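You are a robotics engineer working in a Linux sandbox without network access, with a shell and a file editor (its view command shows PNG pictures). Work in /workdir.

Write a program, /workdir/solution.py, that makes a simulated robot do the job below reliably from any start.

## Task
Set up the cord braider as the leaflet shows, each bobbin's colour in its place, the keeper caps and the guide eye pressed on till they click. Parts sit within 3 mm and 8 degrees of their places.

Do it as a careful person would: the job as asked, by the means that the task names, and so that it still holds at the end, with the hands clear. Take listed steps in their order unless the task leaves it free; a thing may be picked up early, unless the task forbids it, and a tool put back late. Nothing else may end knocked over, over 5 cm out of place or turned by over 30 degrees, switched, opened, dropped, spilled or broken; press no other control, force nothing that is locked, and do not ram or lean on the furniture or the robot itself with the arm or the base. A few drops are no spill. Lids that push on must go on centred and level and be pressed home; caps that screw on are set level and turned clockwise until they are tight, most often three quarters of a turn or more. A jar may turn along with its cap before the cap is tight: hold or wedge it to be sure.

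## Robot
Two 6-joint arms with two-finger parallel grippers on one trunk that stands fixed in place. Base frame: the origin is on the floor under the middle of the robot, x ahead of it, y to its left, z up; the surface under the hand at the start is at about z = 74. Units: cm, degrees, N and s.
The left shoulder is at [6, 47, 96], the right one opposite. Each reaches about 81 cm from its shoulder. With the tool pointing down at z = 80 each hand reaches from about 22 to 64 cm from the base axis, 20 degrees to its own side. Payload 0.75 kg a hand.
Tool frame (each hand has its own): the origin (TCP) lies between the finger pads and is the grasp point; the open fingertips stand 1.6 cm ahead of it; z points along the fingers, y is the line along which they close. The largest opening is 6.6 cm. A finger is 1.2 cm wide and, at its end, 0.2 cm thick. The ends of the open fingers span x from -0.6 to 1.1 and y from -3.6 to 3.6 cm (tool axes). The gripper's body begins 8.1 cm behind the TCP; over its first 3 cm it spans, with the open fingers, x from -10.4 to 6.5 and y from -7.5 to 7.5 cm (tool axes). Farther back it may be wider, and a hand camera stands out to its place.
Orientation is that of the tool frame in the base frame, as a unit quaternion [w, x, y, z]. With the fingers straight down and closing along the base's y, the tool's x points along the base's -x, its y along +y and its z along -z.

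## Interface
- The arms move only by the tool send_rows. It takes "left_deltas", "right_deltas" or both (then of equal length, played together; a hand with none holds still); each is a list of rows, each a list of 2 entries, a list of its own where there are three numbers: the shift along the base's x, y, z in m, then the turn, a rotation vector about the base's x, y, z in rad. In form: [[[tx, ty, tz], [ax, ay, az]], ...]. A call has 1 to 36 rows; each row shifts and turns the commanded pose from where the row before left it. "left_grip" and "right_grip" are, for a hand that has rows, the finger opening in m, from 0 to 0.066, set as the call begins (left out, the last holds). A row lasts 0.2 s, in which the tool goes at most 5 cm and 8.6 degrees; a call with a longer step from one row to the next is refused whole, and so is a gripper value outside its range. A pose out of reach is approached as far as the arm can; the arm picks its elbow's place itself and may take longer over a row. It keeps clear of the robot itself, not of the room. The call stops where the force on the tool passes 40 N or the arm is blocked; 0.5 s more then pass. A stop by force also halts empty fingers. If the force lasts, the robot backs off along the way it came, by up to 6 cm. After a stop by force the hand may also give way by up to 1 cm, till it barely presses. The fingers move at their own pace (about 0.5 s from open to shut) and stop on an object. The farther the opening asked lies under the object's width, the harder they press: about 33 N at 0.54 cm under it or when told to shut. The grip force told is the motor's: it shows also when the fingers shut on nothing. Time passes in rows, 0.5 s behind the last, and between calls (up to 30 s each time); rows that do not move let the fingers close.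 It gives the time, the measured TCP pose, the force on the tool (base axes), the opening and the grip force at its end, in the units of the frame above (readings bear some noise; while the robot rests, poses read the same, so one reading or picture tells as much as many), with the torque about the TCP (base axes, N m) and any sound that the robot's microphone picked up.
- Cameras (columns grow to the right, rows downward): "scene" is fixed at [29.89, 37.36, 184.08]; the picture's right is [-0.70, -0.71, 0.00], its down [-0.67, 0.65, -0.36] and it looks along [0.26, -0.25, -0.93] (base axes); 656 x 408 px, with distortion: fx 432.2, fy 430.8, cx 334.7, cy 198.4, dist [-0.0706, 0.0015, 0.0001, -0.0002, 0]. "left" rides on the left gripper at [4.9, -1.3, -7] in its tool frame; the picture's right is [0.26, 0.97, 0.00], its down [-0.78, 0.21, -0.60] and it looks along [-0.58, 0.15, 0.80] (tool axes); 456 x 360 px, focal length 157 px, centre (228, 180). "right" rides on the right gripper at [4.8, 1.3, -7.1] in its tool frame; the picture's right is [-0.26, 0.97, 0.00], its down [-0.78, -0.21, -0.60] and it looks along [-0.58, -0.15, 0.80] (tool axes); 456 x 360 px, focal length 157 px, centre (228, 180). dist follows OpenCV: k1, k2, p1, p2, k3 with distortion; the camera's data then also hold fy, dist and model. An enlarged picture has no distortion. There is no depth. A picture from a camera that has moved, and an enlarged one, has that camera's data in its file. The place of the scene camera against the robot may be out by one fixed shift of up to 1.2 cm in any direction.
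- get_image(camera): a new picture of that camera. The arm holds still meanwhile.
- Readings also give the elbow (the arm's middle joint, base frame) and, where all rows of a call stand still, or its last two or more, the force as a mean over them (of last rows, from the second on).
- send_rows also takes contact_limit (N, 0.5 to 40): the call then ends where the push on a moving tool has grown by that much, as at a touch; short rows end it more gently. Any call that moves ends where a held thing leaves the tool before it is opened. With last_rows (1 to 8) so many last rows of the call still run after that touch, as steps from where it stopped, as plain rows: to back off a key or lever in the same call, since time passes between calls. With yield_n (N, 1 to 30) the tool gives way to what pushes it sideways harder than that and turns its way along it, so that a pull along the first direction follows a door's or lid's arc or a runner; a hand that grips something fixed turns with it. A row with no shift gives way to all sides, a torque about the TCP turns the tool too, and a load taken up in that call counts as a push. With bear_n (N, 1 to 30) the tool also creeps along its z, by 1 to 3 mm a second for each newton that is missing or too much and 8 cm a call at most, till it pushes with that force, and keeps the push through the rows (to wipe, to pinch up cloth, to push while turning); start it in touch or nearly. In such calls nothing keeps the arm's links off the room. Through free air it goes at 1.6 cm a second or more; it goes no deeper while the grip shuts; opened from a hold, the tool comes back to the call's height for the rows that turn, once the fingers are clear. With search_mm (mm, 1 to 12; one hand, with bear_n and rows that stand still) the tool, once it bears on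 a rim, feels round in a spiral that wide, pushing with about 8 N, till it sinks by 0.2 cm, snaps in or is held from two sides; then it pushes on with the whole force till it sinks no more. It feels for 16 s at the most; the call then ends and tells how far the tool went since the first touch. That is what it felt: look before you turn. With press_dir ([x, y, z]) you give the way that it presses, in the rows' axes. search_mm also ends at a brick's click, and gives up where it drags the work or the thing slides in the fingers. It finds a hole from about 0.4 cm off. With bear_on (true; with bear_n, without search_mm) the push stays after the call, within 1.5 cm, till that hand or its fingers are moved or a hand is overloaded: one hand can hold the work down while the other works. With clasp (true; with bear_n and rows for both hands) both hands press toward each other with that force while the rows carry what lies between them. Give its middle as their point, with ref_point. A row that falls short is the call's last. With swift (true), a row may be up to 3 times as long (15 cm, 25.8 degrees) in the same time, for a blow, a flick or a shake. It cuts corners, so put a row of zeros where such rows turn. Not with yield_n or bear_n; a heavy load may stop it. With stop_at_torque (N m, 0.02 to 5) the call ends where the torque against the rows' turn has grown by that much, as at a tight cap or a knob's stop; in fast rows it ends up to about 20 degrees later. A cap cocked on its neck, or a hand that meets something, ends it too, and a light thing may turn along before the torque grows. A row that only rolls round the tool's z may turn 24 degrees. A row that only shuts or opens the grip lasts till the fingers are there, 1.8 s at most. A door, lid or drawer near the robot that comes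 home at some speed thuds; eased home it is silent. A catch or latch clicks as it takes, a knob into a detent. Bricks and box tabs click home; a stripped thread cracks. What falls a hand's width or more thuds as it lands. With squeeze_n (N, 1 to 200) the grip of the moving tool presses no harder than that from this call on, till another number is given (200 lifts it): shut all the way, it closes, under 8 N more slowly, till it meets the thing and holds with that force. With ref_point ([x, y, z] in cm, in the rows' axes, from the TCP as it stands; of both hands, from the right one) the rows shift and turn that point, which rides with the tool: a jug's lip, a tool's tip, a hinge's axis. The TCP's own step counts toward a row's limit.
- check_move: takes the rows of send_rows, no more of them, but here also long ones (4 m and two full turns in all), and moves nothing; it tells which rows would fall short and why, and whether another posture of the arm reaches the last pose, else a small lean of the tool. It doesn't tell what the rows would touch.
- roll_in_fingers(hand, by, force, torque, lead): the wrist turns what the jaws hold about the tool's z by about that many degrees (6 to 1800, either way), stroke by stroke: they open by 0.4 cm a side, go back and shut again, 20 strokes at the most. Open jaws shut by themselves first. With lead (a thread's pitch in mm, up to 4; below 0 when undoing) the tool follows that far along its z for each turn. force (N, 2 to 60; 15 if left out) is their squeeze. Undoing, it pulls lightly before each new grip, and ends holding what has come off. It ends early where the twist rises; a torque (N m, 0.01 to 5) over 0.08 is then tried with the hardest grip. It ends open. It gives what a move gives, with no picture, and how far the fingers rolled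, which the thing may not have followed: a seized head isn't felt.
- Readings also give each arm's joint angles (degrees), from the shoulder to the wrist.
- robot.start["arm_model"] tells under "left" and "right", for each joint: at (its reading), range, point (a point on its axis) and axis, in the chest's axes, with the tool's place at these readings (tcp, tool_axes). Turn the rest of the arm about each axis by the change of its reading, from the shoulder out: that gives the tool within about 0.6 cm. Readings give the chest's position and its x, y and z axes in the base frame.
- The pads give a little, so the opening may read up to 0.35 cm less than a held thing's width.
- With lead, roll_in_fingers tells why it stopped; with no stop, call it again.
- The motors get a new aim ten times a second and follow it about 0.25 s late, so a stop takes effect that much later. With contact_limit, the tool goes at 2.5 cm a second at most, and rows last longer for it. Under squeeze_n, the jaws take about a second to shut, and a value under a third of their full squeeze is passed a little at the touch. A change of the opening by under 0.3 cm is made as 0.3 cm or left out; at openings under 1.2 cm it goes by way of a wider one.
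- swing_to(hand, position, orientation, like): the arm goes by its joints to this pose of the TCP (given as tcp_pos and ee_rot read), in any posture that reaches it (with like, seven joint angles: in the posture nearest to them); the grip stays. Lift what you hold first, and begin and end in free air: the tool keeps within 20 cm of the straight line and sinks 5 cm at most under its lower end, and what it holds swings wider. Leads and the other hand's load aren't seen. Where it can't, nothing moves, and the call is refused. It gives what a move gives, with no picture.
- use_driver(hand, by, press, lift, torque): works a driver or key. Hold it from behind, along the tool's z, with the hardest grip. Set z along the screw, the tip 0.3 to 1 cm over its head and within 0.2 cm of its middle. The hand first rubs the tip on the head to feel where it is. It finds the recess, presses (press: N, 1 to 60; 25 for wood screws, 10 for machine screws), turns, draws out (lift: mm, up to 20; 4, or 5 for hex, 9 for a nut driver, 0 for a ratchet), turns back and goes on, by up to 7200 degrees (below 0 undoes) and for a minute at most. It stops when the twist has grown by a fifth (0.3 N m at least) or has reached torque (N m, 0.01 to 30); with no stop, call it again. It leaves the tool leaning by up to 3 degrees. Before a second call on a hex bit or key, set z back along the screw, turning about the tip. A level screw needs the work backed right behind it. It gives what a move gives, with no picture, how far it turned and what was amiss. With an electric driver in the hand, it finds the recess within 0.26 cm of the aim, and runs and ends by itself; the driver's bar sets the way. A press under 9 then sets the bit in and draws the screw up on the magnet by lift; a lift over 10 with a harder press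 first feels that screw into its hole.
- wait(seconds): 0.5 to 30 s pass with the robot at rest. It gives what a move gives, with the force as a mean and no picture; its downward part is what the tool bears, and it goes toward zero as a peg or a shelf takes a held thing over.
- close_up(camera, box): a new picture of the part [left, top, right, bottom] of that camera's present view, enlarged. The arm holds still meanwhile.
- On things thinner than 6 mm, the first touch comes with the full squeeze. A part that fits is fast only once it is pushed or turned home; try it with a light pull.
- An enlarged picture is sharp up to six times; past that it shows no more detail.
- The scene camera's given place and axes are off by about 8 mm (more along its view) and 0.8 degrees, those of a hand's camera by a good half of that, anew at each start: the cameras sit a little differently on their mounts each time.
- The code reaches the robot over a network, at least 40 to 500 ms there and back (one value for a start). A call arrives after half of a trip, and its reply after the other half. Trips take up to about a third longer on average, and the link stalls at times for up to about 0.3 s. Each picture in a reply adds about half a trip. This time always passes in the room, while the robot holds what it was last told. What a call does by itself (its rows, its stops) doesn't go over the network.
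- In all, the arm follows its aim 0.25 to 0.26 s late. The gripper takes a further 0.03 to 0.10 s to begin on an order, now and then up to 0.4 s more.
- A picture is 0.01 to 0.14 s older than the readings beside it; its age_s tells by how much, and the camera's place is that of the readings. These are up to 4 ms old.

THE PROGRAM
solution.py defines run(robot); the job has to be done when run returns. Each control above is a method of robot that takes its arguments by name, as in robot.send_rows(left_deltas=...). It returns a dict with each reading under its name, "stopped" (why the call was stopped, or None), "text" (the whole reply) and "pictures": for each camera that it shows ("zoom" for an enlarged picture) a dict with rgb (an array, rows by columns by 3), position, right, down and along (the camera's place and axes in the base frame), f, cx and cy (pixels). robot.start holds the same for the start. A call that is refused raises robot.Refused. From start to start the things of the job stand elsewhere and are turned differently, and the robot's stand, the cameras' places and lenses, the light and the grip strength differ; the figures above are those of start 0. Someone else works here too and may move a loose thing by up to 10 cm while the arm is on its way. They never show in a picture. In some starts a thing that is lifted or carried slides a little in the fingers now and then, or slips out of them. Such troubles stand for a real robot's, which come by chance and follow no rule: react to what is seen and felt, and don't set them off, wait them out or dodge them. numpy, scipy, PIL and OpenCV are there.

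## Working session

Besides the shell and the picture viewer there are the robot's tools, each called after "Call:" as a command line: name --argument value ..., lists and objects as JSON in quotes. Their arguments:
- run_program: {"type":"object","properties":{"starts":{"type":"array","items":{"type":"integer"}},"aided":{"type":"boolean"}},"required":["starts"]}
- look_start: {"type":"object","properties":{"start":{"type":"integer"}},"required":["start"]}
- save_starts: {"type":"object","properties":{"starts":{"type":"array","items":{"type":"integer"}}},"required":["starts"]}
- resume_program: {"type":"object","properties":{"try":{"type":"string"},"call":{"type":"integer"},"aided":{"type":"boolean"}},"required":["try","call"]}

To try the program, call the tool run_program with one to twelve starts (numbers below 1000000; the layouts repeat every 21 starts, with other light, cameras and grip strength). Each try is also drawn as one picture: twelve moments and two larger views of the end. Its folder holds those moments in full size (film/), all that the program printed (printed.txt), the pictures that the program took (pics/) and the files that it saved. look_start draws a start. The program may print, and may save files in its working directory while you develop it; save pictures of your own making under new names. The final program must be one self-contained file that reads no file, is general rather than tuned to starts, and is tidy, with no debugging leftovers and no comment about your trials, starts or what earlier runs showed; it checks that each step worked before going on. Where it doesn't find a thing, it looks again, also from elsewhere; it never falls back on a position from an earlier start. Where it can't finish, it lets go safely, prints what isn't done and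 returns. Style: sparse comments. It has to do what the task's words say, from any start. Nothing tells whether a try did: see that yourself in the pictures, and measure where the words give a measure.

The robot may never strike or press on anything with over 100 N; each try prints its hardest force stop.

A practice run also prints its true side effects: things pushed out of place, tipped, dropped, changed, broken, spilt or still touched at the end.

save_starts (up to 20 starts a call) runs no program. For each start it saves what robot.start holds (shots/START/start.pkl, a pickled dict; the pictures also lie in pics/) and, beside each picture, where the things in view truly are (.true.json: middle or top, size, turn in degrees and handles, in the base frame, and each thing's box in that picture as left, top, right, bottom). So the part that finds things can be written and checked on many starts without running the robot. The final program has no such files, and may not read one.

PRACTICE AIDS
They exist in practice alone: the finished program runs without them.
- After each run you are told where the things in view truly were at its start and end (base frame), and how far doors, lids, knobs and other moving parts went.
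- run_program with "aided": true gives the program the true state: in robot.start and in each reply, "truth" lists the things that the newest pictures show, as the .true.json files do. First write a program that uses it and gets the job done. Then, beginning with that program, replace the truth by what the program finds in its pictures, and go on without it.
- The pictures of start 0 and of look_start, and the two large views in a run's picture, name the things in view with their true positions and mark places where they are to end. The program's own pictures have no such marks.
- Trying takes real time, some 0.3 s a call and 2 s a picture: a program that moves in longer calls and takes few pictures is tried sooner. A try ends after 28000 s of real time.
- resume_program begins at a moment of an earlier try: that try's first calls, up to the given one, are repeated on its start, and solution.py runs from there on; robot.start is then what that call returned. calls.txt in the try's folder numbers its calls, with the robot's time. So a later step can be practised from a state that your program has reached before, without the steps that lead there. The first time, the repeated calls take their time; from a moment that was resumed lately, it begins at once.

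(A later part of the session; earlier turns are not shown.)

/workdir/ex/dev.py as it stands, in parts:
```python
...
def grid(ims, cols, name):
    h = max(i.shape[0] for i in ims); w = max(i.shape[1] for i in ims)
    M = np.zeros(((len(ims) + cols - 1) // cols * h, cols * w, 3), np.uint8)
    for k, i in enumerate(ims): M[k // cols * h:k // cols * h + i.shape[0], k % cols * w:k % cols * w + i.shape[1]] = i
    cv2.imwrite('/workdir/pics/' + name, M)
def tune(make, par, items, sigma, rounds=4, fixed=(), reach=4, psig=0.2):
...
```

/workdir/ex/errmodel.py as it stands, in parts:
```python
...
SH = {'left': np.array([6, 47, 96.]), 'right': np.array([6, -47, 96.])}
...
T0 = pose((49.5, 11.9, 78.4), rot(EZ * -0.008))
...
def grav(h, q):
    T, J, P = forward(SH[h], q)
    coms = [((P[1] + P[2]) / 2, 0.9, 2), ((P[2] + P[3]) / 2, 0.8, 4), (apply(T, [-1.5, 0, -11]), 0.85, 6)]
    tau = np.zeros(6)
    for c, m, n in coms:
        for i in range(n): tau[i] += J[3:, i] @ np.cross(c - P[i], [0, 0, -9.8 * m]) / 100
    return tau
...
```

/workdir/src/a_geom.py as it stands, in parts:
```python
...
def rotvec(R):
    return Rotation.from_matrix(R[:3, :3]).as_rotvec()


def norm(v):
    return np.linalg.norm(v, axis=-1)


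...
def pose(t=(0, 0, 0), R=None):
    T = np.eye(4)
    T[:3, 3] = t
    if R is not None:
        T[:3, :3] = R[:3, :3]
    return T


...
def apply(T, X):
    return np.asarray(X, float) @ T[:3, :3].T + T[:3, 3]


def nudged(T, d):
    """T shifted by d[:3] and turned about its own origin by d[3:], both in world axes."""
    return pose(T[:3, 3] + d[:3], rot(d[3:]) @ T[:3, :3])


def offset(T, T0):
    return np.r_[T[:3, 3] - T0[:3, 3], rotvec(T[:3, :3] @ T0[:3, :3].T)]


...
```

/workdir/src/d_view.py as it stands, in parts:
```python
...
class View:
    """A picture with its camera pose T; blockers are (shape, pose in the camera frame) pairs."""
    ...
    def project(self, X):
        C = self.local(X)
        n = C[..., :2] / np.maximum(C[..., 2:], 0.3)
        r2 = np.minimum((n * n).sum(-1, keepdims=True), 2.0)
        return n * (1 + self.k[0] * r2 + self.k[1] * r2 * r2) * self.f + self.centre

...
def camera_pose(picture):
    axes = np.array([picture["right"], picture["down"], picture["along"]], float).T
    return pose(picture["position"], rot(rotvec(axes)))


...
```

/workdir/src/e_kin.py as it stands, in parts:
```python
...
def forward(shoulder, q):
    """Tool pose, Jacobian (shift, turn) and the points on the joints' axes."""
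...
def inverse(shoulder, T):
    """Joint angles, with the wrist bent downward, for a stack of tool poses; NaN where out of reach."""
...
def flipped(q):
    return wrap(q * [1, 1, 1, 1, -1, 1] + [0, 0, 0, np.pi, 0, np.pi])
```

```bash
cd /workdir && cat > ex/errmodel2.py <<'EOF'
__name__='x'
exec(open('/workdir/ex/errmodel.py').read())
for s in (7, 28):
    for h in ('left', ):
        E = [d for d in D if d['s'] == s and d['h'] == h]
        Ms = np.array([inv(d['T']) @ d['cam'] for d in E]); M = np.median(Ms, 0); M[:3,:3]=rot(rotvec(M))
        print(np.array([norm(m[:3,3]-M[:3,3]) for m in Ms]).round(2))
        for d in E:
            for _ in range(3):
                T, J, _p = forward(SH[h], d['q']); d['q'] = d['q'] + np.linalg.solve(J, offset(d['cam'] @ inv(M), T))
        for mode in (0, 1):
            def res(x, show=False):
                B = nudged(T0, np.r_[x[0:3], 0, 0, x[3]]); out = []
                for d in E:
                    T = forward(SH[h], d['q'] + x[4:10] * DEG + mode * x[16:22] * DEG * grav(h, d['q']))[0]
                    Mx = nudged(M, np.r_[x[10:13], x[13:16] * DEG])
                    out.append(offset(B @ d['rel'] @ inv(Mx), T) / [1, 1, 1, DEG, DEG, DEG])
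                if show: return np.array(out)
                return np.r_[(np.array(out) / [.05, .05, .05, .1, .1, .1]).ravel(), x[:3] / .5, x[3] / .02, x[4:10] / 3, x[10:13] / .3, x[13:16] / .4, x[16:22] / 1]
            x = least_squares(res, np.zeros(22), loss='soft_l1').x
            print(s, h, len(E), 'rms', res(x, True).std(0), '\n   base', x[:4], 'dq', x[4:10].round(2), 'mount', x[10:16].round(2), 'comp', x[16:].round(2))
        if s == 7: print(np.c_[res(x, True), [d['share'] for d in E], [d['q']/DEG for d in E]].round(2))
EOF
time python3 ex/errmodel2.py
```

```text
[0.08 0.48 0.05 0.05 0.01 0.07 0.03 0.1  0.18 0.06 0.02 0.1  0.07 0.03 0.04 0.05 0.03 0.04 0.06 0.04 0.01 0.21]
7 left 22 rms [0.194 0.145 0.392 0.59  0.647 0.052] 
   base [-0.954  0.173 -0.175  0.023] dq [ 1.48  0.9  -1.1  -2.58  3.17  2.12] mount [ 0.02  0.39 -0.3   0.05  0.38 -0.01] comp [0. 0. 0. 0. 0. 0.]
7 left 22 rms [0.191 0.139 0.392 0.59  0.658 0.051] 
   base [-0.887  0.168 -0.252  0.022] dq [ 1.51  1.49 -0.87 -2.57  3.2   2.2 ] mount [ 0.02  0.39 -0.29  0.07  0.36 -0.  ] comp [-0.   -0.05 -0.11  0.19  0.04  0.42]
[[  0.07   0.05   0.11   0.02   0.44   0.06   0.85 -41.76  28.25  67.8   -0.38  84.89 -23.61]
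 [  0.03   0.01   0.52  -0.71  -0.81   0.02   0.92 -47.86  62.33  15.24   6.96 105.7   -0.89]
 [  0.01  -0.01   0.    -0.01   0.2   -0.01   0.86 -41.88  33.25  66.47   0.24  80.95 -57.91]
 [  0.01  -0.03  -0.02   0.11  -0.04   0.12   0.82 -42.8   42.04  52.13  -9.31  89.63   3.1 ]
 [ -0.03   0.01  -0.03  -0.12  -0.1   -0.02   0.82 -39.01  34.03  69.1    0.25  77.72 -54.69]
 [ -0.09  -0.01  -0.05  -0.07  -0.2   -0.01   0.75 -37.48  30.66  75.35 -10.01  77.65 -80.42]
 [ -0.04  -0.02   0.01  -0.06  -0.01   0.05   0.79 -39.11  38.53  62.7   -0.59  78.85 -22.98]
 [ -0.83   0.62  -1.77   2.69   2.93  -0.03   0.73 -39.23  61.74  14.41 -18.29 109.86 -42.37]
 [  0.07  -0.06   0.01   0.11  -0.04   0.01   0.9  -43.63  48.44  34.83   1.87  97.35 -43.01]
 [  0.09   0.05   0.07  -0.02   0.41  -0.02   0.8  -41.77  29.94  68.61  -1.24  84.61 -68.14]
 [  0.09  -0.02   0.08   0.13   0.48   0.02   0.85 -42.15  28.95  69.58   1.83  82.11 -48.22]
 [ -0.     0.03  -0.04  -0.03   0.05   0.02   0.91 -41.29  34.28  58.98   3.97  74.26  21.03]
 [ -0.05  -0.    -0.     0.04  -0.08   0.01   0.88 -39.69  38.12  65.39  -0.32  74.61  13.16]
 [ -0.09  -0.02  -0.04  -0.02  -0.12  -0.02   0.95 -37.1   31.98  67.59   2.01  74.06 -63.46]
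 [  0.01  -0.01  -0.     0.01   0.04  -0.02   0.92 -39.49  48.08  39.72  -1.08  91.36  29.32]
 [ -0.03   0.03  -0.06  -0.07  -0.07  -0.04   0.93 -40.66  32.29  63.04  11.17  77.98 -34.68]
 [  0.07  -0.07   0.04   0.02   0.02   0.01   0.89 -43.1   49.64  41.03   2.12  89.06 -44.98]
 [  0.1   -0.06   0.05   0.01   0.02  -0.08   0.85 -49.59  46.67  50.66  13.76  89.9  -76.62]
 [  0.11  -0.01   0.12  -0.1    0.18  -0.07   0.77 -47.81  46.34  48.61   2.41  85.14 -54.21]
 [ -0.05   0.05  -0.06  -0.09   0.     0.03   0.84 -37.94  35.53  61.81  -8.84  86.32  15.99]
 [ -0.    -0.06   0.01   0.02  -0.07   0.02   0.91 -38.85  43.61  48.94   1.68  87.03 -39.97]
 [ -0.26   0.19  -0.07   0.1   -0.05  -0.13   0.9  -41.83  63.4   15.28   3.66 102.41 -63.92]]
[0.02 0.04 0.05 0.05 0.05 0.03 0.05 0.06 0.21 0.03 0.05 0.06 0.05 0.05 0.08 0.01 0.04 0.06 0.07 0.06 0.05 0.17]
28 left 22 rms [0.181 0.139 0.4   0.642 0.63  0.08 ] 
   base [-0.701  0.049 -0.239  0.026] dq [ 1.6   1.21 -1.44 -2.7   3.13  1.31] mount [-0.28  0.43 -0.09  0.16  0.05 -0.01] comp [0. 0. 0. 0. 0. 0.]
28 left 22 rms [0.176 0.132 0.393 0.635 0.629 0.076] 
   base [-0.657  0.051 -0.238  0.025] dq [ 1.63  1.42  0.49 -2.67  3.21  1.38] mount [-0.29  0.43 -0.09  0.19  0.04 -0.01] comp [ 0.   -0.01 -0.57  0.16  0.42  1.12]
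real	0m26.244s
user	0m26.265s
sys	0m0.033s
```

```bash
cd /workdir
cat > ex/x3.py <<'EOF'
import pickle
SH = {'left': np.array([6, 47, 96.]), 'right': np.array([6, -47, 96.])}
DOWN = np.diag([-1., 1, -1])
def quat(q): return Rotation.from_quat([q[1], q[2], q[3], q[0]]).as_matrix()
LOG = []
class A:
    def __init__(s, robot, h):
        s.robot, s.h = robot, h; s.take(robot.start); s.cmd = s.T.copy(); s.qc = inverse(SH[h], s.cmd)
    def take(s, r):
        h = s.h; s.r = r; s.T = pose(r[h + '_tcp_pos'], quat(r[h + '_ee_rot'])); s.gap = r[h + '_finger_gap']
        s.q = np.radians(r[h + '_joint angles'])[[0, 1, 3, 4, 5, 6]] * ([-1, 1, 1, -1, 1, -1] if h == 'left' else 1)
    def rows(s, Ts, tag='', grip=None, **kw):
        rows = []
        for T in Ts:
            d = offset(T, s.cmd); rows.append([(d[:3] / 100).tolist(), d[3:].tolist()]); s.cmd = T
        a = {s.h + '_deltas': rows}
        if grip is not None: a[s.h + '_grip'] = grip / 100
        r = s.robot.send_rows(**a, **kw); s.take(r)
        extra = [l for l in r['text'].split('\n') if not l.startswith(('left_', 'right_', 'chest', 'time')) and 'allow a turn' not in l]
        if extra: print(tag, extra)
        LOG.append(dict(kind='move', h=s.h, tag=tag, cmd=s.cmd, qc=s.qc.copy(), T=s.T, q=s.q, r={k: v for k, v in r.items() if k not in('pictures', 'truth')}))
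        return r
    def joints(s, qs, **kw):
        s.qc = np.array(qs[-1]); return s.rows([forward(SH[s.h], q)[0] for q in qs], **kw)
    def go(s, T, still=1, step=3, **kw):
        q = inverse(SH[s.h], T); assert np.isfinite(q).all(), T
        if abs(q[3]) > np.pi / 2: q = flipped(q)
        n = int(max(1, np.ceil(norm(T[:3, 3] - s.cmd[:3, 3]) / step * 1.2), np.ceil(np.abs(q - s.qc).max() / (4 * DEG)), np.ceil(norm(offset(T, s.cmd)[3:]) / (5 * DEG))))
        qs = [s.qc + (q - s.qc) * k / n for k in range(1, n + 1)] + [q] * still
        for i in range(0, len(qs), 36): r = s.joints(qs[i:i + 36], **kw)
        return r
    def pic(s, box=None, cam=None, tag=''):
        cam = cam or s.h
        r = s.robot.get_image(camera=cam) if box is None else s.robot.close_up(camera=cam, box=box)
        p = list(r['pictures'].values())[0]
        LOG.append(dict(kind='pic', h=s.h, cam=cam, pic=p, T=s.T, q=s.q, gap=s.gap, tag=tag, box=box, truth=r.get('truth')))
        return p
def run(robot):
    L = A(robot, 'left'); rng = np.random.default_rng(0)
    band = np.array([0.35, 0.9, 0.6, 0.3, 0.3, 0.3]) * DEG
    for k, (p, lean) in enumerate([((42, 22, 93), 0), ((48, 10, 93), 25)]):
        T0 = pose(p, rot(-0.7 * EZ) @ rot(-lean * DEG * EY) @ DOWN); q0 = inverse(SH['left'], T0)
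        L.go(T0, still=3)
        for mode in ('plain', 'd1', 'd2', 'd3', 'above'):
            for i in range(7):
                L.joints([q0 + rng.normal(0, 1.5, 6) * DEG] * 2, tag='away')
                if mode == 'plain': seq = [0, 0, 0]
                if mode == 'd1': seq = [(-1) ** j * a for j, a in enumerate(np.linspace(2.2, 0.3, 10))] + [0, 0]
                if mode == 'd2': seq = [(-1) ** j * a for j, a in enumerate(np.linspace(1.8, 0.6, 8)) for _ in range(2)] + [0, 0]
                if mode == 'd3': seq = [(-1) ** j * a for j, a in enumerate(np.linspace(1.7, 0.7, 16)) for _ in range(2)] + [0, 0]
                if mode == 'above':
                    L.go(nudged(T0, np.r_[0, 0, 3, 0, 0, 0]), still=1, tag='up'); L.go(T0, step=0.5, still=2, tag=f'{k}{mode}'); continue
                L.joints([q0 + a * band * [1, 1, -1, 1, 1, 1] for a in seq], tag=f'{k}{mode}')
    for i in range(40):
        T = pose(rng.uniform([28, 15, 93], [48, 50, 102]), rot(rng.uniform(-1, 0.3) * EZ) @ rot(-rng.uniform(0, 45) * DEG * EY) @ DOWN)
        q = inverse(SH['left'], T)
        if np.isfinite(q).all() and q[2] > 0.5 and abs(q[3]) < 1.2:
            L.go(T, still=2, tag='rnd'); L.joints([L.qc] * 5, tag='rest')
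    pickle.dump(LOG, open('log.pkl', 'wb'))
EOF
cat src/*.py ex/x3.py > solution.py
```

```text
(no output)
```

Call:
run_program --starts '[7,3]'

```text
start 7: the program crashed; ended at 194 s after 88 calls; force stops 0; side effects: none; picture: runs/005_start7/film.png
truly, at the start (base frame, cm): bobbin carrier middle [29.5, 21.4, 78.7], turned 146.0 degrees; red cord bobbin middle [65.7, 2.7, 76.6], turned 10.0 degrees; bobbin carrier middle [33.1, 38.3, 78.7], turned 170.0 degrees; gold cord bobbin middle [32.3, 5.3, 76.6], turned 80.0 degrees; bobbin carrier middle [50.3, 27.0, 78.7], turned 151.0 degrees; red cord bobbin middle [65.8, -31.4, 76.6], turned 126.0 degrees; bobbin carrier middle [63.2, 23.8, 78.7], turned -141.0 degrees; blue cord bobbin middle [48.4, -35.2, 76.6], turned 7.0 degrees; guide arch middle [58.2, 41.8, 81.4], turned -91.0 degrees; hand crank middle [54.8, -22.5, 78.5], turned -87.0 degrees; keeper cap middle [61.5, -9.3, 74.7], turned 106.0 degrees; keeper cap middle [45.8, -22.5, 74.7], turned 1.0 degrees; keeper cap middle [36.7, -20.1, 74.7], turned 71.0 degrees; keeper cap middle [32.9, -5.0, 74.7], turned 17.0 degrees; ceramic guide eye middle [62.1, 8.8, 74.9], turned -9.0 degrees; carrier holder middle [45.2, 39.0, 75.1], turned -90.0 degrees
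truly, at the end (base frame, cm): bobbin carrier middle [29.5, 21.4, 78.7], turned 146.0 degrees; red cord bobbin middle [65.7, 2.7, 76.6], turned 10.0 degrees; bobbin carrier middle [33.1, 38.3, 78.7], turned 170.0 degrees; gold cord bobbin middle [32.3, 5.3, 76.6], turned 80.0 degrees; bobbin carrier middle [50.3, 27.0, 78.7], turned 151.0 degrees; red cord bobbin middle [65.8, -31.4, 76.6], turned 126.0 degrees; bobbin carrier middle [63.2, 23.8, 78.7], turned -141.0 degrees; blue cord bobbin middle [48.4, -35.2, 76.6], turned 7.0 degrees; guide arch middle [58.2, 41.8, 81.4], turned -91.0 degrees; hand crank middle [54.8, -22.5, 78.5], turned -87.0 degrees; keeper cap middle [61.5, -9.3, 74.7], turned 106.0 degrees; keeper cap middle [45.8, -22.5, 74.7], turned 1.0 degrees; keeper cap middle [36.7, -20.1, 74.7], turned 71.0 degrees; keeper cap middle [32.9, -5.0, 74.7], turned 17.0 degrees; ceramic guide eye middle [62.1, 8.8, 74.9], turned -9.0 degrees; carrier holder middle [45.2, 39.0, 75.1], turned -90.0 degrees
Traceback (most recent call last):
  File "solution.py", line 404, in run
    L.joints([q0 + rng.normal(0, 1.5, 6) * DEG] * 2, tag='away')
    ~~~~~~~~^^^^^^^^^^^^^^^^^^^^^^^^^^^^^^^^^^^^^^^^^^^^^^^^^^^^
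  File "solution.py", line 382, in joints
    s.qc = np.array(qs[-1]); return s.rows([forward(SH[s.h], q)[0] for q in qs], **kw)
                                    ~~~~~~^^^^^^^^^^^^^^^^^^^^^^^^^^^^^^^^^^^^^^^^^^^^
  File "solution.py", line 376, in rows
    r = s.robot.send_rows(**a, **kw); s.take(r)
Refused: row 1 steps farther than a row can; nothing moved

start 3: the program crashed; ended at 198 s after 88 calls; force stops 0; side effects: none; picture: runs/005_start3/film.png
truly, at the start (base frame, cm): bobbin carrier middle [64.2, 16.6, 78.7], turned -153.0 degrees; red cord bobbin middle [22.1, -24.9, 76.6], turned 52.0 degrees; bobbin carrier middle [29.2, 40.8, 78.7], turned 100.0 degrees; gold cord bobbin middle [67.9, -38.6, 76.6], turned -144.0 degrees; bobbin carrier middle [68.6, 25.4, 78.7], turned -52.0 degrees; red cord bobbin middle [39.7, -46.5, 76.6], turned -3.0 degrees; bobbin carrier middle [46.2, 18.3, 78.7], turned -89.0 degrees; blue cord bobbin middle [27.4, -14.3, 76.6], turned 130.0 degrees; guide arch middle [58.5, 31.8, 81.4], turned -92.0 degrees; hand crank middle [55.2, -35.2, 78.5], turned -97.0 degrees; keeper cap middle [61.6, 2.0, 74.7], turned 94.0 degrees; keeper cap middle [45.6, -20.3, 74.7], turned 22.0 degrees; keeper cap middle [44.1, -25.4, 74.7], turned -4.0 degrees; keeper cap middle [65.0, -10.9, 74.7], turned 46.0 degrees; ceramic guide eye middle [32.2, -1.9, 74.9], turned -27.0 degrees; crank holder middle [55.3, -34.1, 75.8], turned -97.0 degrees
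truly, at the end (base frame, cm): bobbin carrier middle [64.2, 16.6, 78.7], turned -153.0 degrees; red cord bobbin middle [22.1, -24.9, 76.6], turned 52.0 degrees; bobbin carrier middle [29.2, 40.8, 78.7], turned 100.0 degrees; gold cord bobbin middle [67.9, -38.6, 76.6], turned -144.0 degrees; bobbin carrier middle [68.6, 25.4, 78.7], turned -52.0 degrees; red cord bobbin middle [39.7, -46.5, 76.6], turned -3.0 degrees; bobbin carrier middle [46.2, 18.3, 78.7], turned -89.0 degrees; blue cord bobbin middle [27.4, -14.3, 76.6], turned 130.0 degrees; guide arch middle [58.5, 31.8, 81.4], turned -92.0 degrees; hand crank middle [55.2, -35.2, 78.5], turned -97.0 degrees; keeper cap middle [61.6, 2.0, 74.7], turned 94.0 degrees; keeper cap middle [45.6, -20.3, 74.7], turned 22.0 degrees; keeper cap middle [44.1, -25.4, 74.7], turned -4.0 degrees; keeper cap middle [65.0, -10.9, 74.7], turned 46.0 degrees; ceramic guide eye middle [32.2, -1.9, 74.9], turned -27.0 degrees; carrier holder middle [45.2, 29.0, 75.1], turned -90.0 degrees
Traceback (most recent call last):
  File "solution.py", line 404, in run
    L.joints([q0 + rng.normal(0, 1.5, 6) * DEG] * 2, tag='away')
    ~~~~~~~~^^^^^^^^^^^^^^^^^^^^^^^^^^^^^^^^^^^^^^^^^^^^^^^^^^^^
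  File "solution.py", line 382, in joints
    s.qc = np.array(qs[-1]); return s.rows([forward(SH[s.h], q)[0] for q in qs], **kw)
                                    ~~~~~~^^^^^^^^^^^^^^^^^^^^^^^^^^^^^^^^^^^^^^^^^^^^
  File "solution.py", line 376, in rows
    r = s.robot.send_rows(**a, **kw); s.take(r)
Refused: row 1 steps farther than a row can; nothing moved
```

```bash
cd /workdir && sed -i "s/L.joints(\[q0 + rng.normal(0, 1.5, 6) \* DEG\] \* 2, tag='away')/dq = rng.uniform(-2, 2, 6) * DEG; L.joints([q0 + dq \/ 2, q0 + dq, q0 + dq], tag='away'); L.joints([q0 + dq \/ 2], tag='away')/" ex/x3.py && cat src/*.py ex/x3.py > solution.py
cat > ex/an3.py <<'EOF'
exec(open('/workdir/ex/dev.py').read())
import sys
SH = {'left': np.array([6, 47, 96.]), 'right': np.array([6, -47, 96.])}
for d in sys.argv[1:]:
    L = pickle.load(open(d + '/log.pkl', 'rb')); print(d)
    for tag in sorted({e['tag'] for e in L if e['tag'][:1].isdigit()}):
        E = [e for e in L if e['tag'] == tag]
        o = np.array([offset(e['T'], e['cmd'])[:3] for e in E]); dq = np.array([e['q'] - e['qc'] for e in E]) / DEG
        print(tag.ljust(7), o.mean(0).round(2), o.std(0).round(2), dq.mean(0).round(2), dq.std(0).round(2))
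    E = [e for e in L if e['tag'] == 'rest']
    tau = []; dq = []; G = []
    for e in E:
        T, J, P = forward(SH['left'], e['q'])
        tau.append(J.T @ np.r_[np.array(e['r']['left_mean force']) / 100, e['r']['left_ft_torque']]); dq.append((e['q'] - e['qc']) / DEG)
        G.append([J[3:, i] @ np.cross(apply(T, [-1.5, 0, -11]) - P[i], -EZ) for i in range(6)])
    tau, dq, G = map(np.array, (tau, dq, G))
    for i in range(6):
        A = np.c_[tau[:, i], np.ones(len(dq)), G[:, i]]; c = np.linalg.lstsq(A, dq[:, i], rcond=None)[0]
        print(i, 'dq range', dq[:, i].min().round(2), dq[:, i].max().round(2), 'tau range', tau[:, i].min().round(2), tau[:, i].max().round(2), 'deg/Nm, const, per cm lever', c, 'res', (A @ c - dq[:, i]).std().round(3))
EOF
```

```text
(no output)
```

Call:
run_program --starts '[3,28]' --aided true

```text
start 3: the program ran to its end; ended at 665 s after 307 calls; force stops 0; side effects: none; picture: runs/006_start3/film.png
truly, at the start (base frame, cm): bobbin carrier middle [64.2, 16.6, 78.7], turned -153.0 degrees; red cord bobbin middle [22.1, -24.9, 76.6], turned 52.0 degrees; bobbin carrier middle [29.2, 40.8, 78.7], turned 100.0 degrees; gold cord bobbin middle [67.9, -38.6, 76.6], turned -144.0 degrees; bobbin carrier middle [68.6, 25.4, 78.7], turned -52.0 degrees; red cord bobbin middle [39.7, -46.5, 76.6], turned -3.0 degrees; bobbin carrier middle [46.2, 18.3, 78.7], turned -89.0 degrees; blue cord bobbin middle [27.4, -14.3, 76.6], turned 130.0 degrees; guide arch middle [58.5, 31.8, 81.4], turned -92.0 degrees; hand crank middle [55.2, -35.2, 78.5], turned -97.0 degrees; keeper cap middle [61.6, 2.0, 74.7], turned 94.0 degrees; keeper cap middle [45.6, -20.3, 74.7], turned 22.0 degrees; keeper cap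 middle [44.1, -25.4, 74.7], turned -4.0 degrees; keeper cap middle [65.0, -10.9, 74.7], turned 46.0 degrees; ceramic guide eye middle [32.2, -1.9, 74.9], turned -27.0 degrees; crank holder middle [55.3, -34.1, 75.8], turned -97.0 degrees
truly, at the end (base frame, cm): bobbin carrier middle [64.2, 16.6, 78.7], turned -153.0 degrees; red cord bobbin middle [22.1, -24.9, 76.6], turned 52.0 degrees; bobbin carrier middle [29.2, 40.8, 78.7], turned 100.0 degrees; gold cord bobbin middle [67.9, -38.6, 76.6], turned -144.0 degrees; bobbin carrier middle [68.6, 25.4, 78.7], turned -52.0 degrees; red cord bobbin middle [39.7, -46.5, 76.6], turned -3.0 degrees; bobbin carrier middle [46.2, 18.3, 78.7], turned -89.0 degrees; blue cord bobbin middle [27.4, -14.3, 76.6], turned 130.0 degrees; guide arch middle [58.5, 31.8, 81.4], turned -92.0 degrees; hand crank middle [55.2, -35.2, 78.5], turned -97.0 degrees; keeper cap middle [61.6, 2.0, 74.7], turned 94.0 degrees; keeper cap middle [45.6, -20.3, 74.7], turned 22.0 degrees; keeper cap middle [44.1, -25.4, 74.7], turned -4.0 degrees; keeper cap middle [65.0, -10.9, 74.7], turned 46.0 degrees; ceramic guide eye middle [32.2, -1.9, 74.9], turned -27.0 degrees; carrier holder middle [45.2, 29.0, 75.1], turned -90.0 degrees

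start 28: the program ran to its end; ended at 685 s after 307 calls; force stops 0; side effects: none; picture: runs/006_start28/film.png
truly, at the start (base frame, cm): bobbin carrier middle [29.5, 21.4, 78.7], turned 146.0 degrees; red cord bobbin middle [65.7, 2.7, 76.6], turned 10.0 degrees; bobbin carrier middle [33.1, 38.3, 78.7], turned 170.0 degrees; gold cord bobbin middle [32.3, 5.3, 76.6], turned 80.0 degrees; bobbin carrier middle [50.3, 27.0, 78.7], turned 151.0 degrees; red cord bobbin middle [65.8, -31.4, 76.6], turned 126.0 degrees; bobbin carrier middle [63.2, 23.8, 78.7], turned -141.0 degrees; blue cord bobbin middle [48.4, -35.2, 76.6], turned 7.0 degrees; guide arch middle [58.2, 41.8, 81.4], turned -91.0 degrees; hand crank middle [54.8, -22.5, 78.5], turned -87.0 degrees; keeper cap middle [61.5, -9.3, 74.7], turned 106.0 degrees; keeper cap middle [45.8, -22.5, 74.7], turned 1.0 degrees; keeper cap middle [36.7, -20.1, 74.7], turned 71.0 degrees; keeper cap middle [32.9, -5.0, 74.7], turned 17.0 degrees; ceramic guide eye middle [62.1, 8.8, 74.9], turned -9.0 degrees; crank holder middle [54.7, -21.4, 75.8], turned -87.0 degrees
truly, at the end (base frame, cm): bobbin carrier middle [29.5, 21.4, 78.7], turned 146.0 degrees; red cord bobbin middle [65.7, 2.7, 76.6], turned 10.0 degrees; bobbin carrier middle [33.1, 38.3, 78.7], turned 170.0 degrees; gold cord bobbin middle [32.3, 5.3, 76.6], turned 80.0 degrees; bobbin carrier middle [50.3, 27.0, 78.7], turned 151.0 degrees; red cord bobbin middle [65.8, -31.4, 76.6], turned 126.0 degrees; bobbin carrier middle [63.2, 23.8, 78.7], turned -141.0 degrees; blue cord bobbin middle [48.4, -35.2, 76.6], turned 7.0 degrees; guide arch middle [58.2, 41.8, 81.4], turned -91.0 degrees; hand crank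 middle [54.8, -22.5, 78.5], turned -87.0 degrees; keeper cap middle [61.5, -9.3, 74.7], turned 106.0 degrees; keeper cap middle [45.8, -22.5, 74.7], turned 1.0 degrees; keeper cap middle [36.7, -20.1, 74.7], turned 71.0 degrees; keeper cap middle [32.9, -5.0, 74.7], turned 17.0 degrees; ceramic guide eye middle [62.1, 8.8, 74.9], turned -9.0 degrees; carrier holder middle [45.2, 39.0, 75.1], turned -90.0 degrees
```

```bash
cd /workdir && python3 ex/an3.py runs/006_*
```

```text
runs/006_start28
0above  [-0.32  0.29  0.75] [0.07 0.1  0.02] [ 0.61 -1.25  0.38 -1.24  0.85  0.8 ] [0.15 0.07 0.14 0.12 0.17 0.21]
0d1     [-0.22  0.17 -0.18] [0.05 0.05 0.05] [ 0.52  0.22 -0.03 -1.17  0.81  0.91] [0.05 0.1  0.1  0.05 0.11 0.09]
0d2     [-0.21  0.15 -0.09] [0.06 0.05 0.04] [ 0.51  0.09  0.1  -1.16  0.61  0.96] [0.07 0.11 0.13 0.09 0.06 0.14]
0d3     [-0.44  0.26 -0.03] [0.08 0.06 0.06] [ 0.53 -0.35  0.61 -1.33  0.68  1.06] [0.05 0.2  0.2  0.07 0.1  0.06]
0plain  [-0.12  0.19  0.02] [0.22 0.2  0.47] [ 0.59  0.01 -0.04 -1.13  0.67  0.79] [0.22 0.45 0.41 0.13 0.18 0.28]
1above  [-0.36  0.38  0.59] [0.15 0.16 0.08] [ 0.48 -1.34  1.03 -1.61  0.35  1.48] [0.23 0.08 0.09 0.18 0.16 0.14]
1d1     [-0.55  0.4  -0.57] [0.06 0.06 0.07] [ 0.42 -0.33  1.37 -1.84  0.13  1.6 ] [0.06 0.08 0.1  0.16 0.11 0.16]
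1d2     [-0.59  0.42 -0.51] [0.06 0.03 0.06] [ 0.43 -0.41  1.41 -1.93  0.19  1.76] [0.09 0.08 0.12 0.21 0.14 0.22]
1d3     [-0.54  0.45 -0.46] [0.08 0.07 0.05] [ 0.45 -0.47  1.41 -1.81  0.19  1.7 ] [0.05 0.07 0.12 0.2  0.1  0.17]
1plain  [-0.66  0.4  -0.39] [0.23 0.24 0.57] [ 0.36 -0.61  1.47 -1.86  0.32  1.65] [0.21 0.63 0.47 0.2  0.16 0.26]
0 dq range 0.01 1.81 tau range -0.46 0.61 deg/Nm, const, per cm lever [0.28  0.957 0.   ] res 0.501
1 dq range -2.15 0.26 tau range -0.23 0.94 deg/Nm, const, per cm lever [-0.516 -1.592  0.014] res 0.604
2 dq range -0.98 2.07 tau range -1.51 1.83 deg/Nm, const, per cm lever [ 0.471 -1.29   0.049] res 0.506
3 dq range -4.66 0.37 tau range -0.29 0.23 deg/Nm, const, per cm lever [-3.5   -1.727 -0.058] res 0.864
4 dq range -0.29 3.45 tau range -0.97 1.06 deg/Nm, const, per cm lever [-0.619  1.934 -0.087] res 0.895
5 dq range -0.04 5.65 tau range -0.06 0.08 deg/Nm, const, per cm lever [10.768  2.088  5.133] res 1.116
runs/006_start3
0above  [-0.33  0.42  0.77] [0.04 0.12 0.05] [ 0.79 -1.22  0.37 -1.33  1.11  0.99] [0.16 0.14 0.22 0.18 0.19 0.17]
0d1     [-0.22  0.25 -0.15] [0.05 0.06 0.07] [ 0.68  0.22 -0.   -1.26  0.92  1.01] [0.08 0.12 0.13 0.09 0.19 0.14]
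0d2     [-0.27  0.32 -0.08] [0.07 0.05 0.05] [ 0.68 -0.01  0.17 -1.23  0.92  1.1 ] [0.05 0.06 0.12 0.07 0.19 0.09]
0d3     [-0.48  0.38 -0.  ] [0.09 0.06 0.07] [ 0.62 -0.38  0.64 -1.3   0.9   1.04] [0.05 0.21 0.23 0.05 0.12 0.09]
0plain  [-0.17  0.3   0.05] [0.12 0.2  0.36] [ 0.75  0.02 -0.1  -1.21  1.07  1.  ] [0.21 0.43 0.22 0.21 0.07 0.26]
1above  [-0.47  0.57  0.52] [0.14 0.14 0.11] [ 0.6  -1.51  1.33 -1.78  0.53  1.73] [0.21 0.08 0.1  0.18 0.12 0.23]
1d1     [-0.63  0.56 -0.56] [0.07 0.05 0.11] [ 0.55 -0.49  1.5  -2.04  0.47  1.86] [0.1  0.09 0.15 0.14 0.16 0.18]
1d2     [-0.62  0.51 -0.53] [0.06 0.11 0.11] [ 0.55 -0.54  1.54 -2.21  0.3   2.  ] [0.09 0.12 0.19 0.09 0.18 0.14]
1d3     [-0.66  0.6  -0.41] [0.06 0.09 0.12] [ 0.58 -0.71  1.6  -2.11  0.53  1.99] [0.07 0.15 0.16 0.15 0.11 0.19]
1plain  [-0.61  0.5  -0.33] [0.22 0.25 0.53] [ 0.48 -0.66  1.36 -1.86  0.56  1.82] [0.24 0.51 0.43 0.18 0.13 0.27]
0 dq range 0.01 3.05 tau range -0.55 0.62 deg/Nm, const, per cm lever [0.42  1.234 0.   ] res 0.611
1 dq range -2.09 0.26 tau range -0.23 0.79 deg/Nm, const, per cm lever [-0.537 -1.499  0.009] res 0.58
2 dq range -1.18 1.87 tau range -1.35 1.63 deg/Nm, const, per cm lever [ 0.487 -1.959  0.068] res 0.565
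3 dq range -4.96 1.07 tau range -0.28 0.26 deg/Nm, const, per cm lever [-4.377 -2.039  0.004] res 1.007
4 dq range -0.03 4.05 tau range -0.85 0.95 deg/Nm, const, per cm lever [-0.614  2.267 -0.087] res 1.043
5 dq range -0.54 6.15 tau range -0.07 0.06 deg/Nm, const, per cm lever [18.953  2.603  6.261] res 1.277
```

```bash
cd /workdir && cat > ex/an3b.py <<'EOF'
exec(open('/workdir/ex/dev.py').read())
L = pickle.load(open('runs/006_start28/log.pkl', 'rb'))
for i,e in enumerate(L):
    if i<2 or (e['tag'] in('rest',) and i%4<2) or (e['tag'][1:]=='d2' and i%2):
        o=offset(e['T'],e['cmd']); print(i,e['tag'],e['cmd'][:3,3].round(1),o[:3].round(2),(o[3:]/DEG).round(1),(e['T'][:3,:3].T@o[3:]/DEG).round(1), e['r'].get('left_mean force'), e['r']['left_ft_torque'])
EOF
python3 ex/an3b.py; sed -n 1,6p runs/006_start28/calls.txt | cut -c1-600
```

```text
0  [42. 22. 93.] [-0.16 -0.16  0.54] [-1.   0.4  0.2] [ 1.  -0.4 -0.2] [0.46, -0.8, 1.92] [0.05, 0.05, 0.09]
1 away [42.3 21.5 94.6] [-0.45  0.05 -0.4 ] [-0.2  1.5  0. ] [ 1.1  1.  -0.1] None [0.02, -0.09, 0.06]
45 0d2 [42. 22. 93.] [-0.16  0.12 -0.07] [-0.4  1.1 -0. ] [1.1 0.6 0. ] None [-0.02, -0.04, 0.03]
51 0d2 [42. 22. 93.] [-0.27  0.12 -0.12] [-0.5  1.3  0.2] [ 1.2  0.7 -0.2] None [0.06, 0.06, 0.04]
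57 0d2 [42. 22. 93.] [-0.14  0.15 -0.11] [-0.4  1.1 -0.1] [1.1 0.6 0.1] None [0.08, 0.03, -0.02]
63 0d2 [42. 22. 93.] [-0.27  0.18 -0.01] [-0.5  1.2 -0.1] [1.2 0.5 0.1] None [0.09, 0.02, 0.04]
161 1d2 [48. 10. 93.] [-0.49  0.42 -0.5 ] [-0.1  1.4 -0.5] [1.1 1.  0.1] None [-0.02, -0.05, -0.04]
167 1d2 [48. 10. 93.] [-0.67  0.39 -0.6 ] [ 0.1  1.6 -0.5] [1.1 1.3 0.1] None [0.0, -0.03, 0.0]
173 1d2 [48. 10. 93.] [-0.64  0.45 -0.5 ] [-0.1  1.7 -0.6] [1.3 1.2 0. ] None [0.0, -0.06, 0.04]
229 rest [38.7 38.5 99.8] [-0.4   0.14  0.59] [-1.1  1.2 -0.5] [ 1.7 -0.  -0.3] [4.06, -1.04, 0.55] [0.05, -0.05, 0.06]
233 rest [38.4 31.2 95.6] [-0.9   0.31  0.39] [-0.8  1.3 -0.6] [ 1.5  0.4 -0.2] [-3.93, 0.38, -1.05] [0.0, -0.06, 0.04]
237 rest [44.8 32.  97.3] [-0.8   0.34  0.37] [-0.9  1.3 -0. ] [ 1.5  0.4 -0.2] [-4.93, 1.17, -1.27] [0.0, -0.04, 0.0]
241 rest [39.3 47.8 96.5] [-0.39  0.16  0.52] [-1.3  1.  -1. ] [ 1.9 -0.2 -0.3] [3.71, 0.62, 0.18] [0.12, -0.03, 0.06]
244 rest [45.9 16.7 94.8] [-0.68  0.75  0.12] [ 0.1  0.5 -0.4] [0.2 0.6 0.4] [-3.11, 3.48, 0.02] [0.02, 0.01, -0.01]
248 rest [32.3 17.6 98. ] [-0.46  0.74  0.39] [-0.4  0.9  0.3] [ 0.9  0.3 -0.3] [-3.25, 4.0, -1.22] [-0.01, -0.08, 0.06]
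252 rest [35.2 35.2 97.8] [-0.33  0.42  0.53] [-0.5  1.  -0.7] [1.2 0.6 0.1] [4.02, -0.27, 0.92] [0.06, 0.03, -0.05]
256 rest [34.8 25.6 97.9] [-0.35  0.42  0.45] [-0.5  0.3 -0.3] [ 0.6  0.2 -0. ] [2.99, -1.79, 0.01] [-0.03, -0.05, -0.07]
260 rest [ 29.6  45.6 101.5] [-0.69  0.13  0.64] [-1.5  0.8  0.1] [ 1.7 -0.3 -0.1] [-3.07, -0.71, -2.11] [-0.05, -0.07, 0.03]
264 rest [ 40.1  33.  100.5] [-0.67  0.29 -0.15] [-0.4  1.3 -0.4] [0.7 1.2 0.3] [0.11, -0.49, -2.67] [0.04, -0.06, 0.04]
268 rest [33.9 35.1 94.3] [-0.6   0.18  0.63] [-0.8  1.5 -0.4] [ 1.8  0.2 -0.2] [3.76, -1.55, 0.4] [0.05, 0.06, 0.04]
272 rest [ 48.   42.2 100.5] [-0.74  0.27  0.32] [-1.3  1.  -0. ] [ 1.6 -0.  -0.2] [-5.17, -0.13, -1.69] [0.0, -0.11, 0.04]
276 rest [45.4 26.1 97.6] [-0.64  0.74  0.26] [-0.4  0.7 -0.4] [0.7 0.5 0. ] [-3.09, 2.95, -1.02] [-0.03, -0.04, -0.06]
280 rest [37.  29.2 95.8] [-0.96  0.34  0.36] [-0.5  1.2 -0.6] [ 1.3  0.6 -0. ] [-3.72, 0.85, -0.68] [0.03, 0.01, 0.01]
284 rest [40.6 46.3 94.5] [-0.88  0.12  0.48] [-1.6  1.6  0.2] [ 2.2 -0.1 -0.4] [-4.04, -0.76, -0.92] [0.03, -0.01, 0.03]
288 rest [35.5 31.6 94.9] [-0.83  0.35  0.45] [-0.6  1.1 -0.4] [1.1 0.7 0.2] [-4.01, 1.25, -0.87] [0.03, 0.03, 0.05]
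292 rest [41.3 38.1 93.8] [-0.95  0.56  0.33] [-0.8  0.8 -0.7] [1.2 0.5 0.1] [-3.42, 1.63, -0.12] [-0.01, 0.05, -0.03]
296 rest [ 46.6  31.5 101.1] [-0.28  0.43 -0.02] [-0.6  1.3 -0.7] [1.3 1.  0. ] [4.14, -1.11, 0.53] [0.02, 0.04, -0.01]
300 rest [28.1 40.2 99.1] [-0.47  0.37  0.81] [-0.7 -0.2 -0.4] [ 0.8 -0.3  0. ] [2.67, -0.08, 1.91] [0.04, 0.1, -0.02]
304 rest [36.4 28.2 94.1] [-0.57  0.19  0.38] [-0.2  0.8 -1.1] [1.  0.6 0.7] [3.65, -2.58, 0.12] [0.06, 0.04, -0.01]
1 4.3 s send_rows
2 5.6 s send_rows
3 6.6 s send_rows
4 8.0 s send_rows
5 9.4 s send_rows
6 10.4 s send_rows
```

```bash
cd /workdir && cat > ex/an3c.py <<'EOF'
exec(open('/workdir/ex/dev.py').read())
from scipy.optimize import least_squares
SHL=np.array([6,47,96.])
for run in ('runs/006_start28','runs/006_start3'):
    L = pickle.load(open(run+'/log.pkl', 'rb'))
    E=[e for e in L if e['tag'] in('rest','rnd','away','up') or e['tag'][:1].isdigit()]
    pre=[]
    for e in E:
        T,J,P=forward(SHL,e['q']); F=e['r'].get('left_mean force',e['r']['left_contact_force'])
        if abs(e['q'][4])<0.5: continue
        tau=J.T@np.r_[np.array(F)/100,e['r']['left_ft_torque']]
        g=np.array([J[3:, i] @ np.cross(apply(T, [-1.5, 0, -11]) - P[i], -EZ) for i in range(6)])
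        pre.append((e,np.linalg.inv(J),tau,g))
    def dqs(x): return np.array([Ji@offset(e['T'],pose(e['cmd'][:3,3]+x[:3],e['cmd'][:3,:3]@rot(x[3:6]*DEG))) for e,Ji,_,_ in pre])/DEG
    tau=np.array([p[2] for p in pre]); g=np.array([p[3] for p in pre])
    def res(x): return np.r_[(dqs(x)-tau*x[6:12]-g*x[12:18]).ravel(),x[12:]]
    x=least_squares(res,np.zeros(18),max_nfev=4).x; dq=dqs(x)
    print(run,'off',x[:6],'\n deg/Nm',x[6:12],'\n per lever',x[12:],'\n res',(dq-tau*x[6:12]-g*x[12:18]).std(0),'\n dq std',dq.std(0),'tau std',tau.std(0))
    print(' lo',np.percentile(dq-g*x[12:],3,axis=0),'hi',np.percentile(dq-g*x[12:],97,axis=0),'\n tau lo',np.percentile(tau,3,axis=0),np.percentile(tau,97,axis=0))
    for tag in('0d1','1d1','0d3','1d3','0above','1above'):
        m=np.array([p[0]['tag']==tag for p in pre]); print('  ',tag,dq[m].mean(0).round(2),tau[m].mean(0).round(2),g[m].mean(0).round(0))
EOF
python3 ex/an3c.py
```

```text
runs/006_start28 off [-0.352  0.198  0.948  1.163 -0.499  0.018] 
 deg/Nm [ 0.358  0.355  0.325  0.379 -0.022  2.891] 
 per lever [ 0.     0.021  0.01   0.013  0.001 -0.037] 
 res [0.207 0.568 0.447 0.23  0.231 0.269] 
 dq std [0.231 0.66  0.591 0.234 0.231 0.3  ] tau std [0.288 0.658 1.151 0.119 0.628 0.046]
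 lo [-0.37  -0.983 -1.23  -0.434 -0.475 -0.537] hi [0.396 1.08  0.97  0.483 0.378 0.582] 
 tau lo [-0.549 -1.076 -1.663 -0.244 -1.014 -0.077] [0.572 1.569 1.857 0.207 1.084 0.086]
   0d1 [ 0.02  1.78 -0.46  0.1   0.04 -0.  ] [ 0.05  0.33  0.2   0.01 -0.01 -0.01] [ 0. 45. 30.  0.  1. -0.]
   1d1 [ 0.03  1.25  0.53 -0.02 -0.18  0.  ] [-0.25  0.19 -0.3  -0.06 -0.26  0.  ] [ 0. 52. 33.  0.  5. -0.]
   0d3 [ 0.03  1.22  0.11 -0.05 -0.04  0.12] [ 0.13  0.23  0.03  0.06 -0.07 -0.01] [ 0. 45. 30.  0.  1. -0.]
   1d3 [ 0.08  1.12  0.53 -0.05 -0.05  0.09] [ 0.01  0.14 -0.28  0.02 -0.22  0.01] [ 0. 52. 33.  0.  5. -0.]
   0above [ 0.1   0.27 -0.03  0.06  0.07 -0.17] [ 0.08 -0.81 -0.7   0.01 -0.07 -0.02] [ 0. 45. 30.  0.  1. -0.]
   1above [ 0.09  0.23  0.19  0.19  0.07 -0.11] [ 0.03 -1.05 -0.89  0.02 -0.24  0.01] [ 0. 52. 34.  0.  5. -0.]
runs/006_start3 off [-0.41   0.352  0.912  1.284 -0.185 -0.046] 
 deg/Nm [0.542 0.427 0.278 0.362 0.034 3.499] 
 per lever [ 0.     0.02   0.008  0.004  0.003 -0.012] 
 res [0.235 0.562 0.487 0.228 0.228 0.275] 
 dq std [0.276 0.664 0.574 0.232 0.23  0.318] tau std [0.267 0.582 1.037 0.115 0.586 0.046]
 lo [-0.454 -0.938 -1.119 -0.378 -0.468 -0.508] hi [0.444 1.09  0.964 0.431 0.407 0.574] 
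 tau lo [-0.454 -0.906 -1.446 -0.228 -0.964 -0.08 ] [0.56  1.291 1.605 0.207 0.997 0.082]
   0d1 [-0.02  1.76 -0.55  0.1  -0.09 -0.09] [ 0.07  0.07 -0.36  0.03 -0.26 -0.  ] [ 0. 45. 30.  0.  1. -0.]
   1d1 [ 0.01  1.22  0.48 -0.01 -0.03  0.07] [-0.01  0.33  0.1   0.02 -0.02  0.02] [ 0. 52. 33.  0.  5. -0.]
   0d3 [-0.05  1.14  0.12  0.07 -0.13 -0.03] [ 0.1   0.09 -0.2   0.01 -0.2  -0.  ] [ 0. 45. 30.  0.  1. -0.]
   1d3 [ 0.03  0.97  0.62 -0.03 -0.02  0.06] [-0.02  0.24  0.29 -0.02  0.11 -0.02] [ 0. 52. 33.  0.  5. -0.]
   0above [ 0.14  0.28 -0.14 -0.01  0.09 -0.04] [ 0.07 -0.72 -0.62  0.06 -0.07  0.  ] [ 0. 45. 30.  0.  1. -0.]
   1above [ 0.07  0.16  0.36  0.22  0.03 -0.08] [ 0.03 -0.97 -0.73  0.03 -0.18  0.01] [ 0. 52. 34.  0.  5. -0.]
```

```bash
cd /workdir
python3 - <<'EOF'
s=open('/workdir/ex/x3.py').read().split('def run(robot)')[0]
s+='''
def look(a, X, zoom, tag='', M={}):
    if a.h not in M:
        st = a.robot.start; M[a.h] = inv(pose(st[a.h + '_tcp_pos'], quat(st[a.h + '_ee_rot']))) @ camera_pose(st['pictures'][a.h])
    v = apply(inv(a.T @ M[a.h]), X)
    u = v[:2] / v[2] * 157.4 + [228, 180]
    hw, hh = 228 / zoom, 180 / zoom
    u = np.clip(u, [hw, hh], [456 - hw, 360 - hh])
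    return a.pic([int(u[0] - hw), int(u[1] - hh), int(u[0] + hw), int(u[1] + hh)], tag=tag)
def scene_look(a, X, zoom, tag=''):
    u = View(a.robot.start['pictures']['scene']).project(X)
    hw, hh = 328 / zoom, 204 / zoom
    u = np.clip(u, [hw, hh], [656 - hw, 408 - hh])
    return a.pic([int(u[0] - hw), int(u[1] - hh), int(u[0] + hw), int(u[1] + hh)], cam='scene', tag=tag)
def tool(p, az=0, lean=0): return pose(p, rot(az * DEG * EZ) @ rot(-lean * DEG * EY) @ DOWN)
'''
open('/workdir/ex/xlib.py','w').write(s)
EOF
cat > ex/x4.py <<'EOF'
def run(robot):
    L, R = A(robot, 'left'), A(robot, 'right')
    things = robot.start['truth']
    L.go(tool((38, 14, 100), -30)); R.go(tool((36, -30, 100), 20))
    for g in (6.6, 4.5, 3.0, 1.9, 0.8, 0):
        for a in (L, R):
            a.rows([a.cmd] * 4, grip=g); a.pic(tag='finger'); look(a, apply(a.T, [0, 0, 0]), 2.4 if g > 3.5 else 4, 'fingerz')
    L.rows([L.cmd] * 3, grip=6.6); R.rows([R.cmd] * 3, grip=6.6)
    L.go(tool((32, 15, 103), 0)); R.go(tool((32, -18, 107), 60, 50), still=3)
    for az, g in ((0, 6.6), (-90, 6.6), (-90, 1.0), (45, 6.6)):
        L.go(tool((32, 15, 103), az), still=3, grip=g); look(R, [32, 15, 112], 2.3, 'hand')
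    L.go(tool((25, 60, 105)))
    for name in ('hand crank', 'keeper cap', 'ceramic guide eye', 'gold cord bobbin'):
        X = np.array([t for t in things if t['name'] == name][0]['centre']); n = 0
        for az in (-20, 100, 20, 70, -50, 45):
            T = tool(np.r_[X[:2] - 8 * np.array([np.cos(az * DEG), np.sin(az * DEG)]), 85], az, 48); q = inverse(SH['right'], T)
            if not np.isfinite(q).all() or not 25 < q[2] / DEG < 150 or abs(q[4]) < 0.3 or abs(q[3]) > 1.55 or abs(q[4]) > 1.8 or T[1, 3] > -12: continue
            R.go(nudged(T, np.r_[0, 0, 8, 0, 0, 0])); R.go(T, still=4); look(R, X, 3.5 if 'crank' in name or 'bobbin' in name else 6, name); R.go(nudged(T, np.r_[0, 0, 8, 0, 0, 0])); n += 1
            if n == 3: break
    R.go(tool((25, -60, 105)))
    for t in things:
        if t['name'] in ('hand crank', 'ceramic guide eye', 'gold cord bobbin'): scene_look(R, t['centre'], 6, 'scene ' + t['name'])
    pickle.dump(LOG, open('log.pkl', 'wb'))
EOF
cat src/*.py ex/xlib.py ex/x4.py > solution.py
cat > ex/showlog.py <<'EOF'
import sys, pickle, cv2, numpy as np
# usage: showlog.py run tagprefix cols scale gamma slice out
run, tag, cols, sc, gam, sl, out = sys.argv[1:8]
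P = [(i, e) for i, e in enumerate(pickle.load(open(run + '/log.pkl', 'rb'))) if e['kind'] == 'pic' and any(e['tag'].startswith(t) for t in tag.split(','))]
P = eval('P[%s]' % sl); ims = []; cols = int(cols)
for i, e in P:
    im = (255 * (e['pic']['rgb'][..., ::-1] / 255.) ** float(gam)).astype(np.uint8); im = cv2.resize(im, None, fx=float(sc), fy=float(sc), interpolation=cv2.INTER_CUBIC)
    cv2.putText(im, f"{i} {e['tag']} {e['h']} {e['gap']}", (3, 12), 0, 0.42, (0, 255, 255), 1); ims.append(im)
h = max(i.shape[0] for i in ims); w = max(i.shape[1] for i in ims)
M = np.zeros(((len(ims) + cols - 1) // cols * h, cols * w, 3), np.uint8)
for k, i in enumerate(ims): M[k // cols * h:k // cols * h + i.shape[0], k % cols * w:k % cols * w + i.shape[1]] = i
cv2.imwrite('/workdir/pics/' + out, M)
EOF
```

```text
(no output)
```

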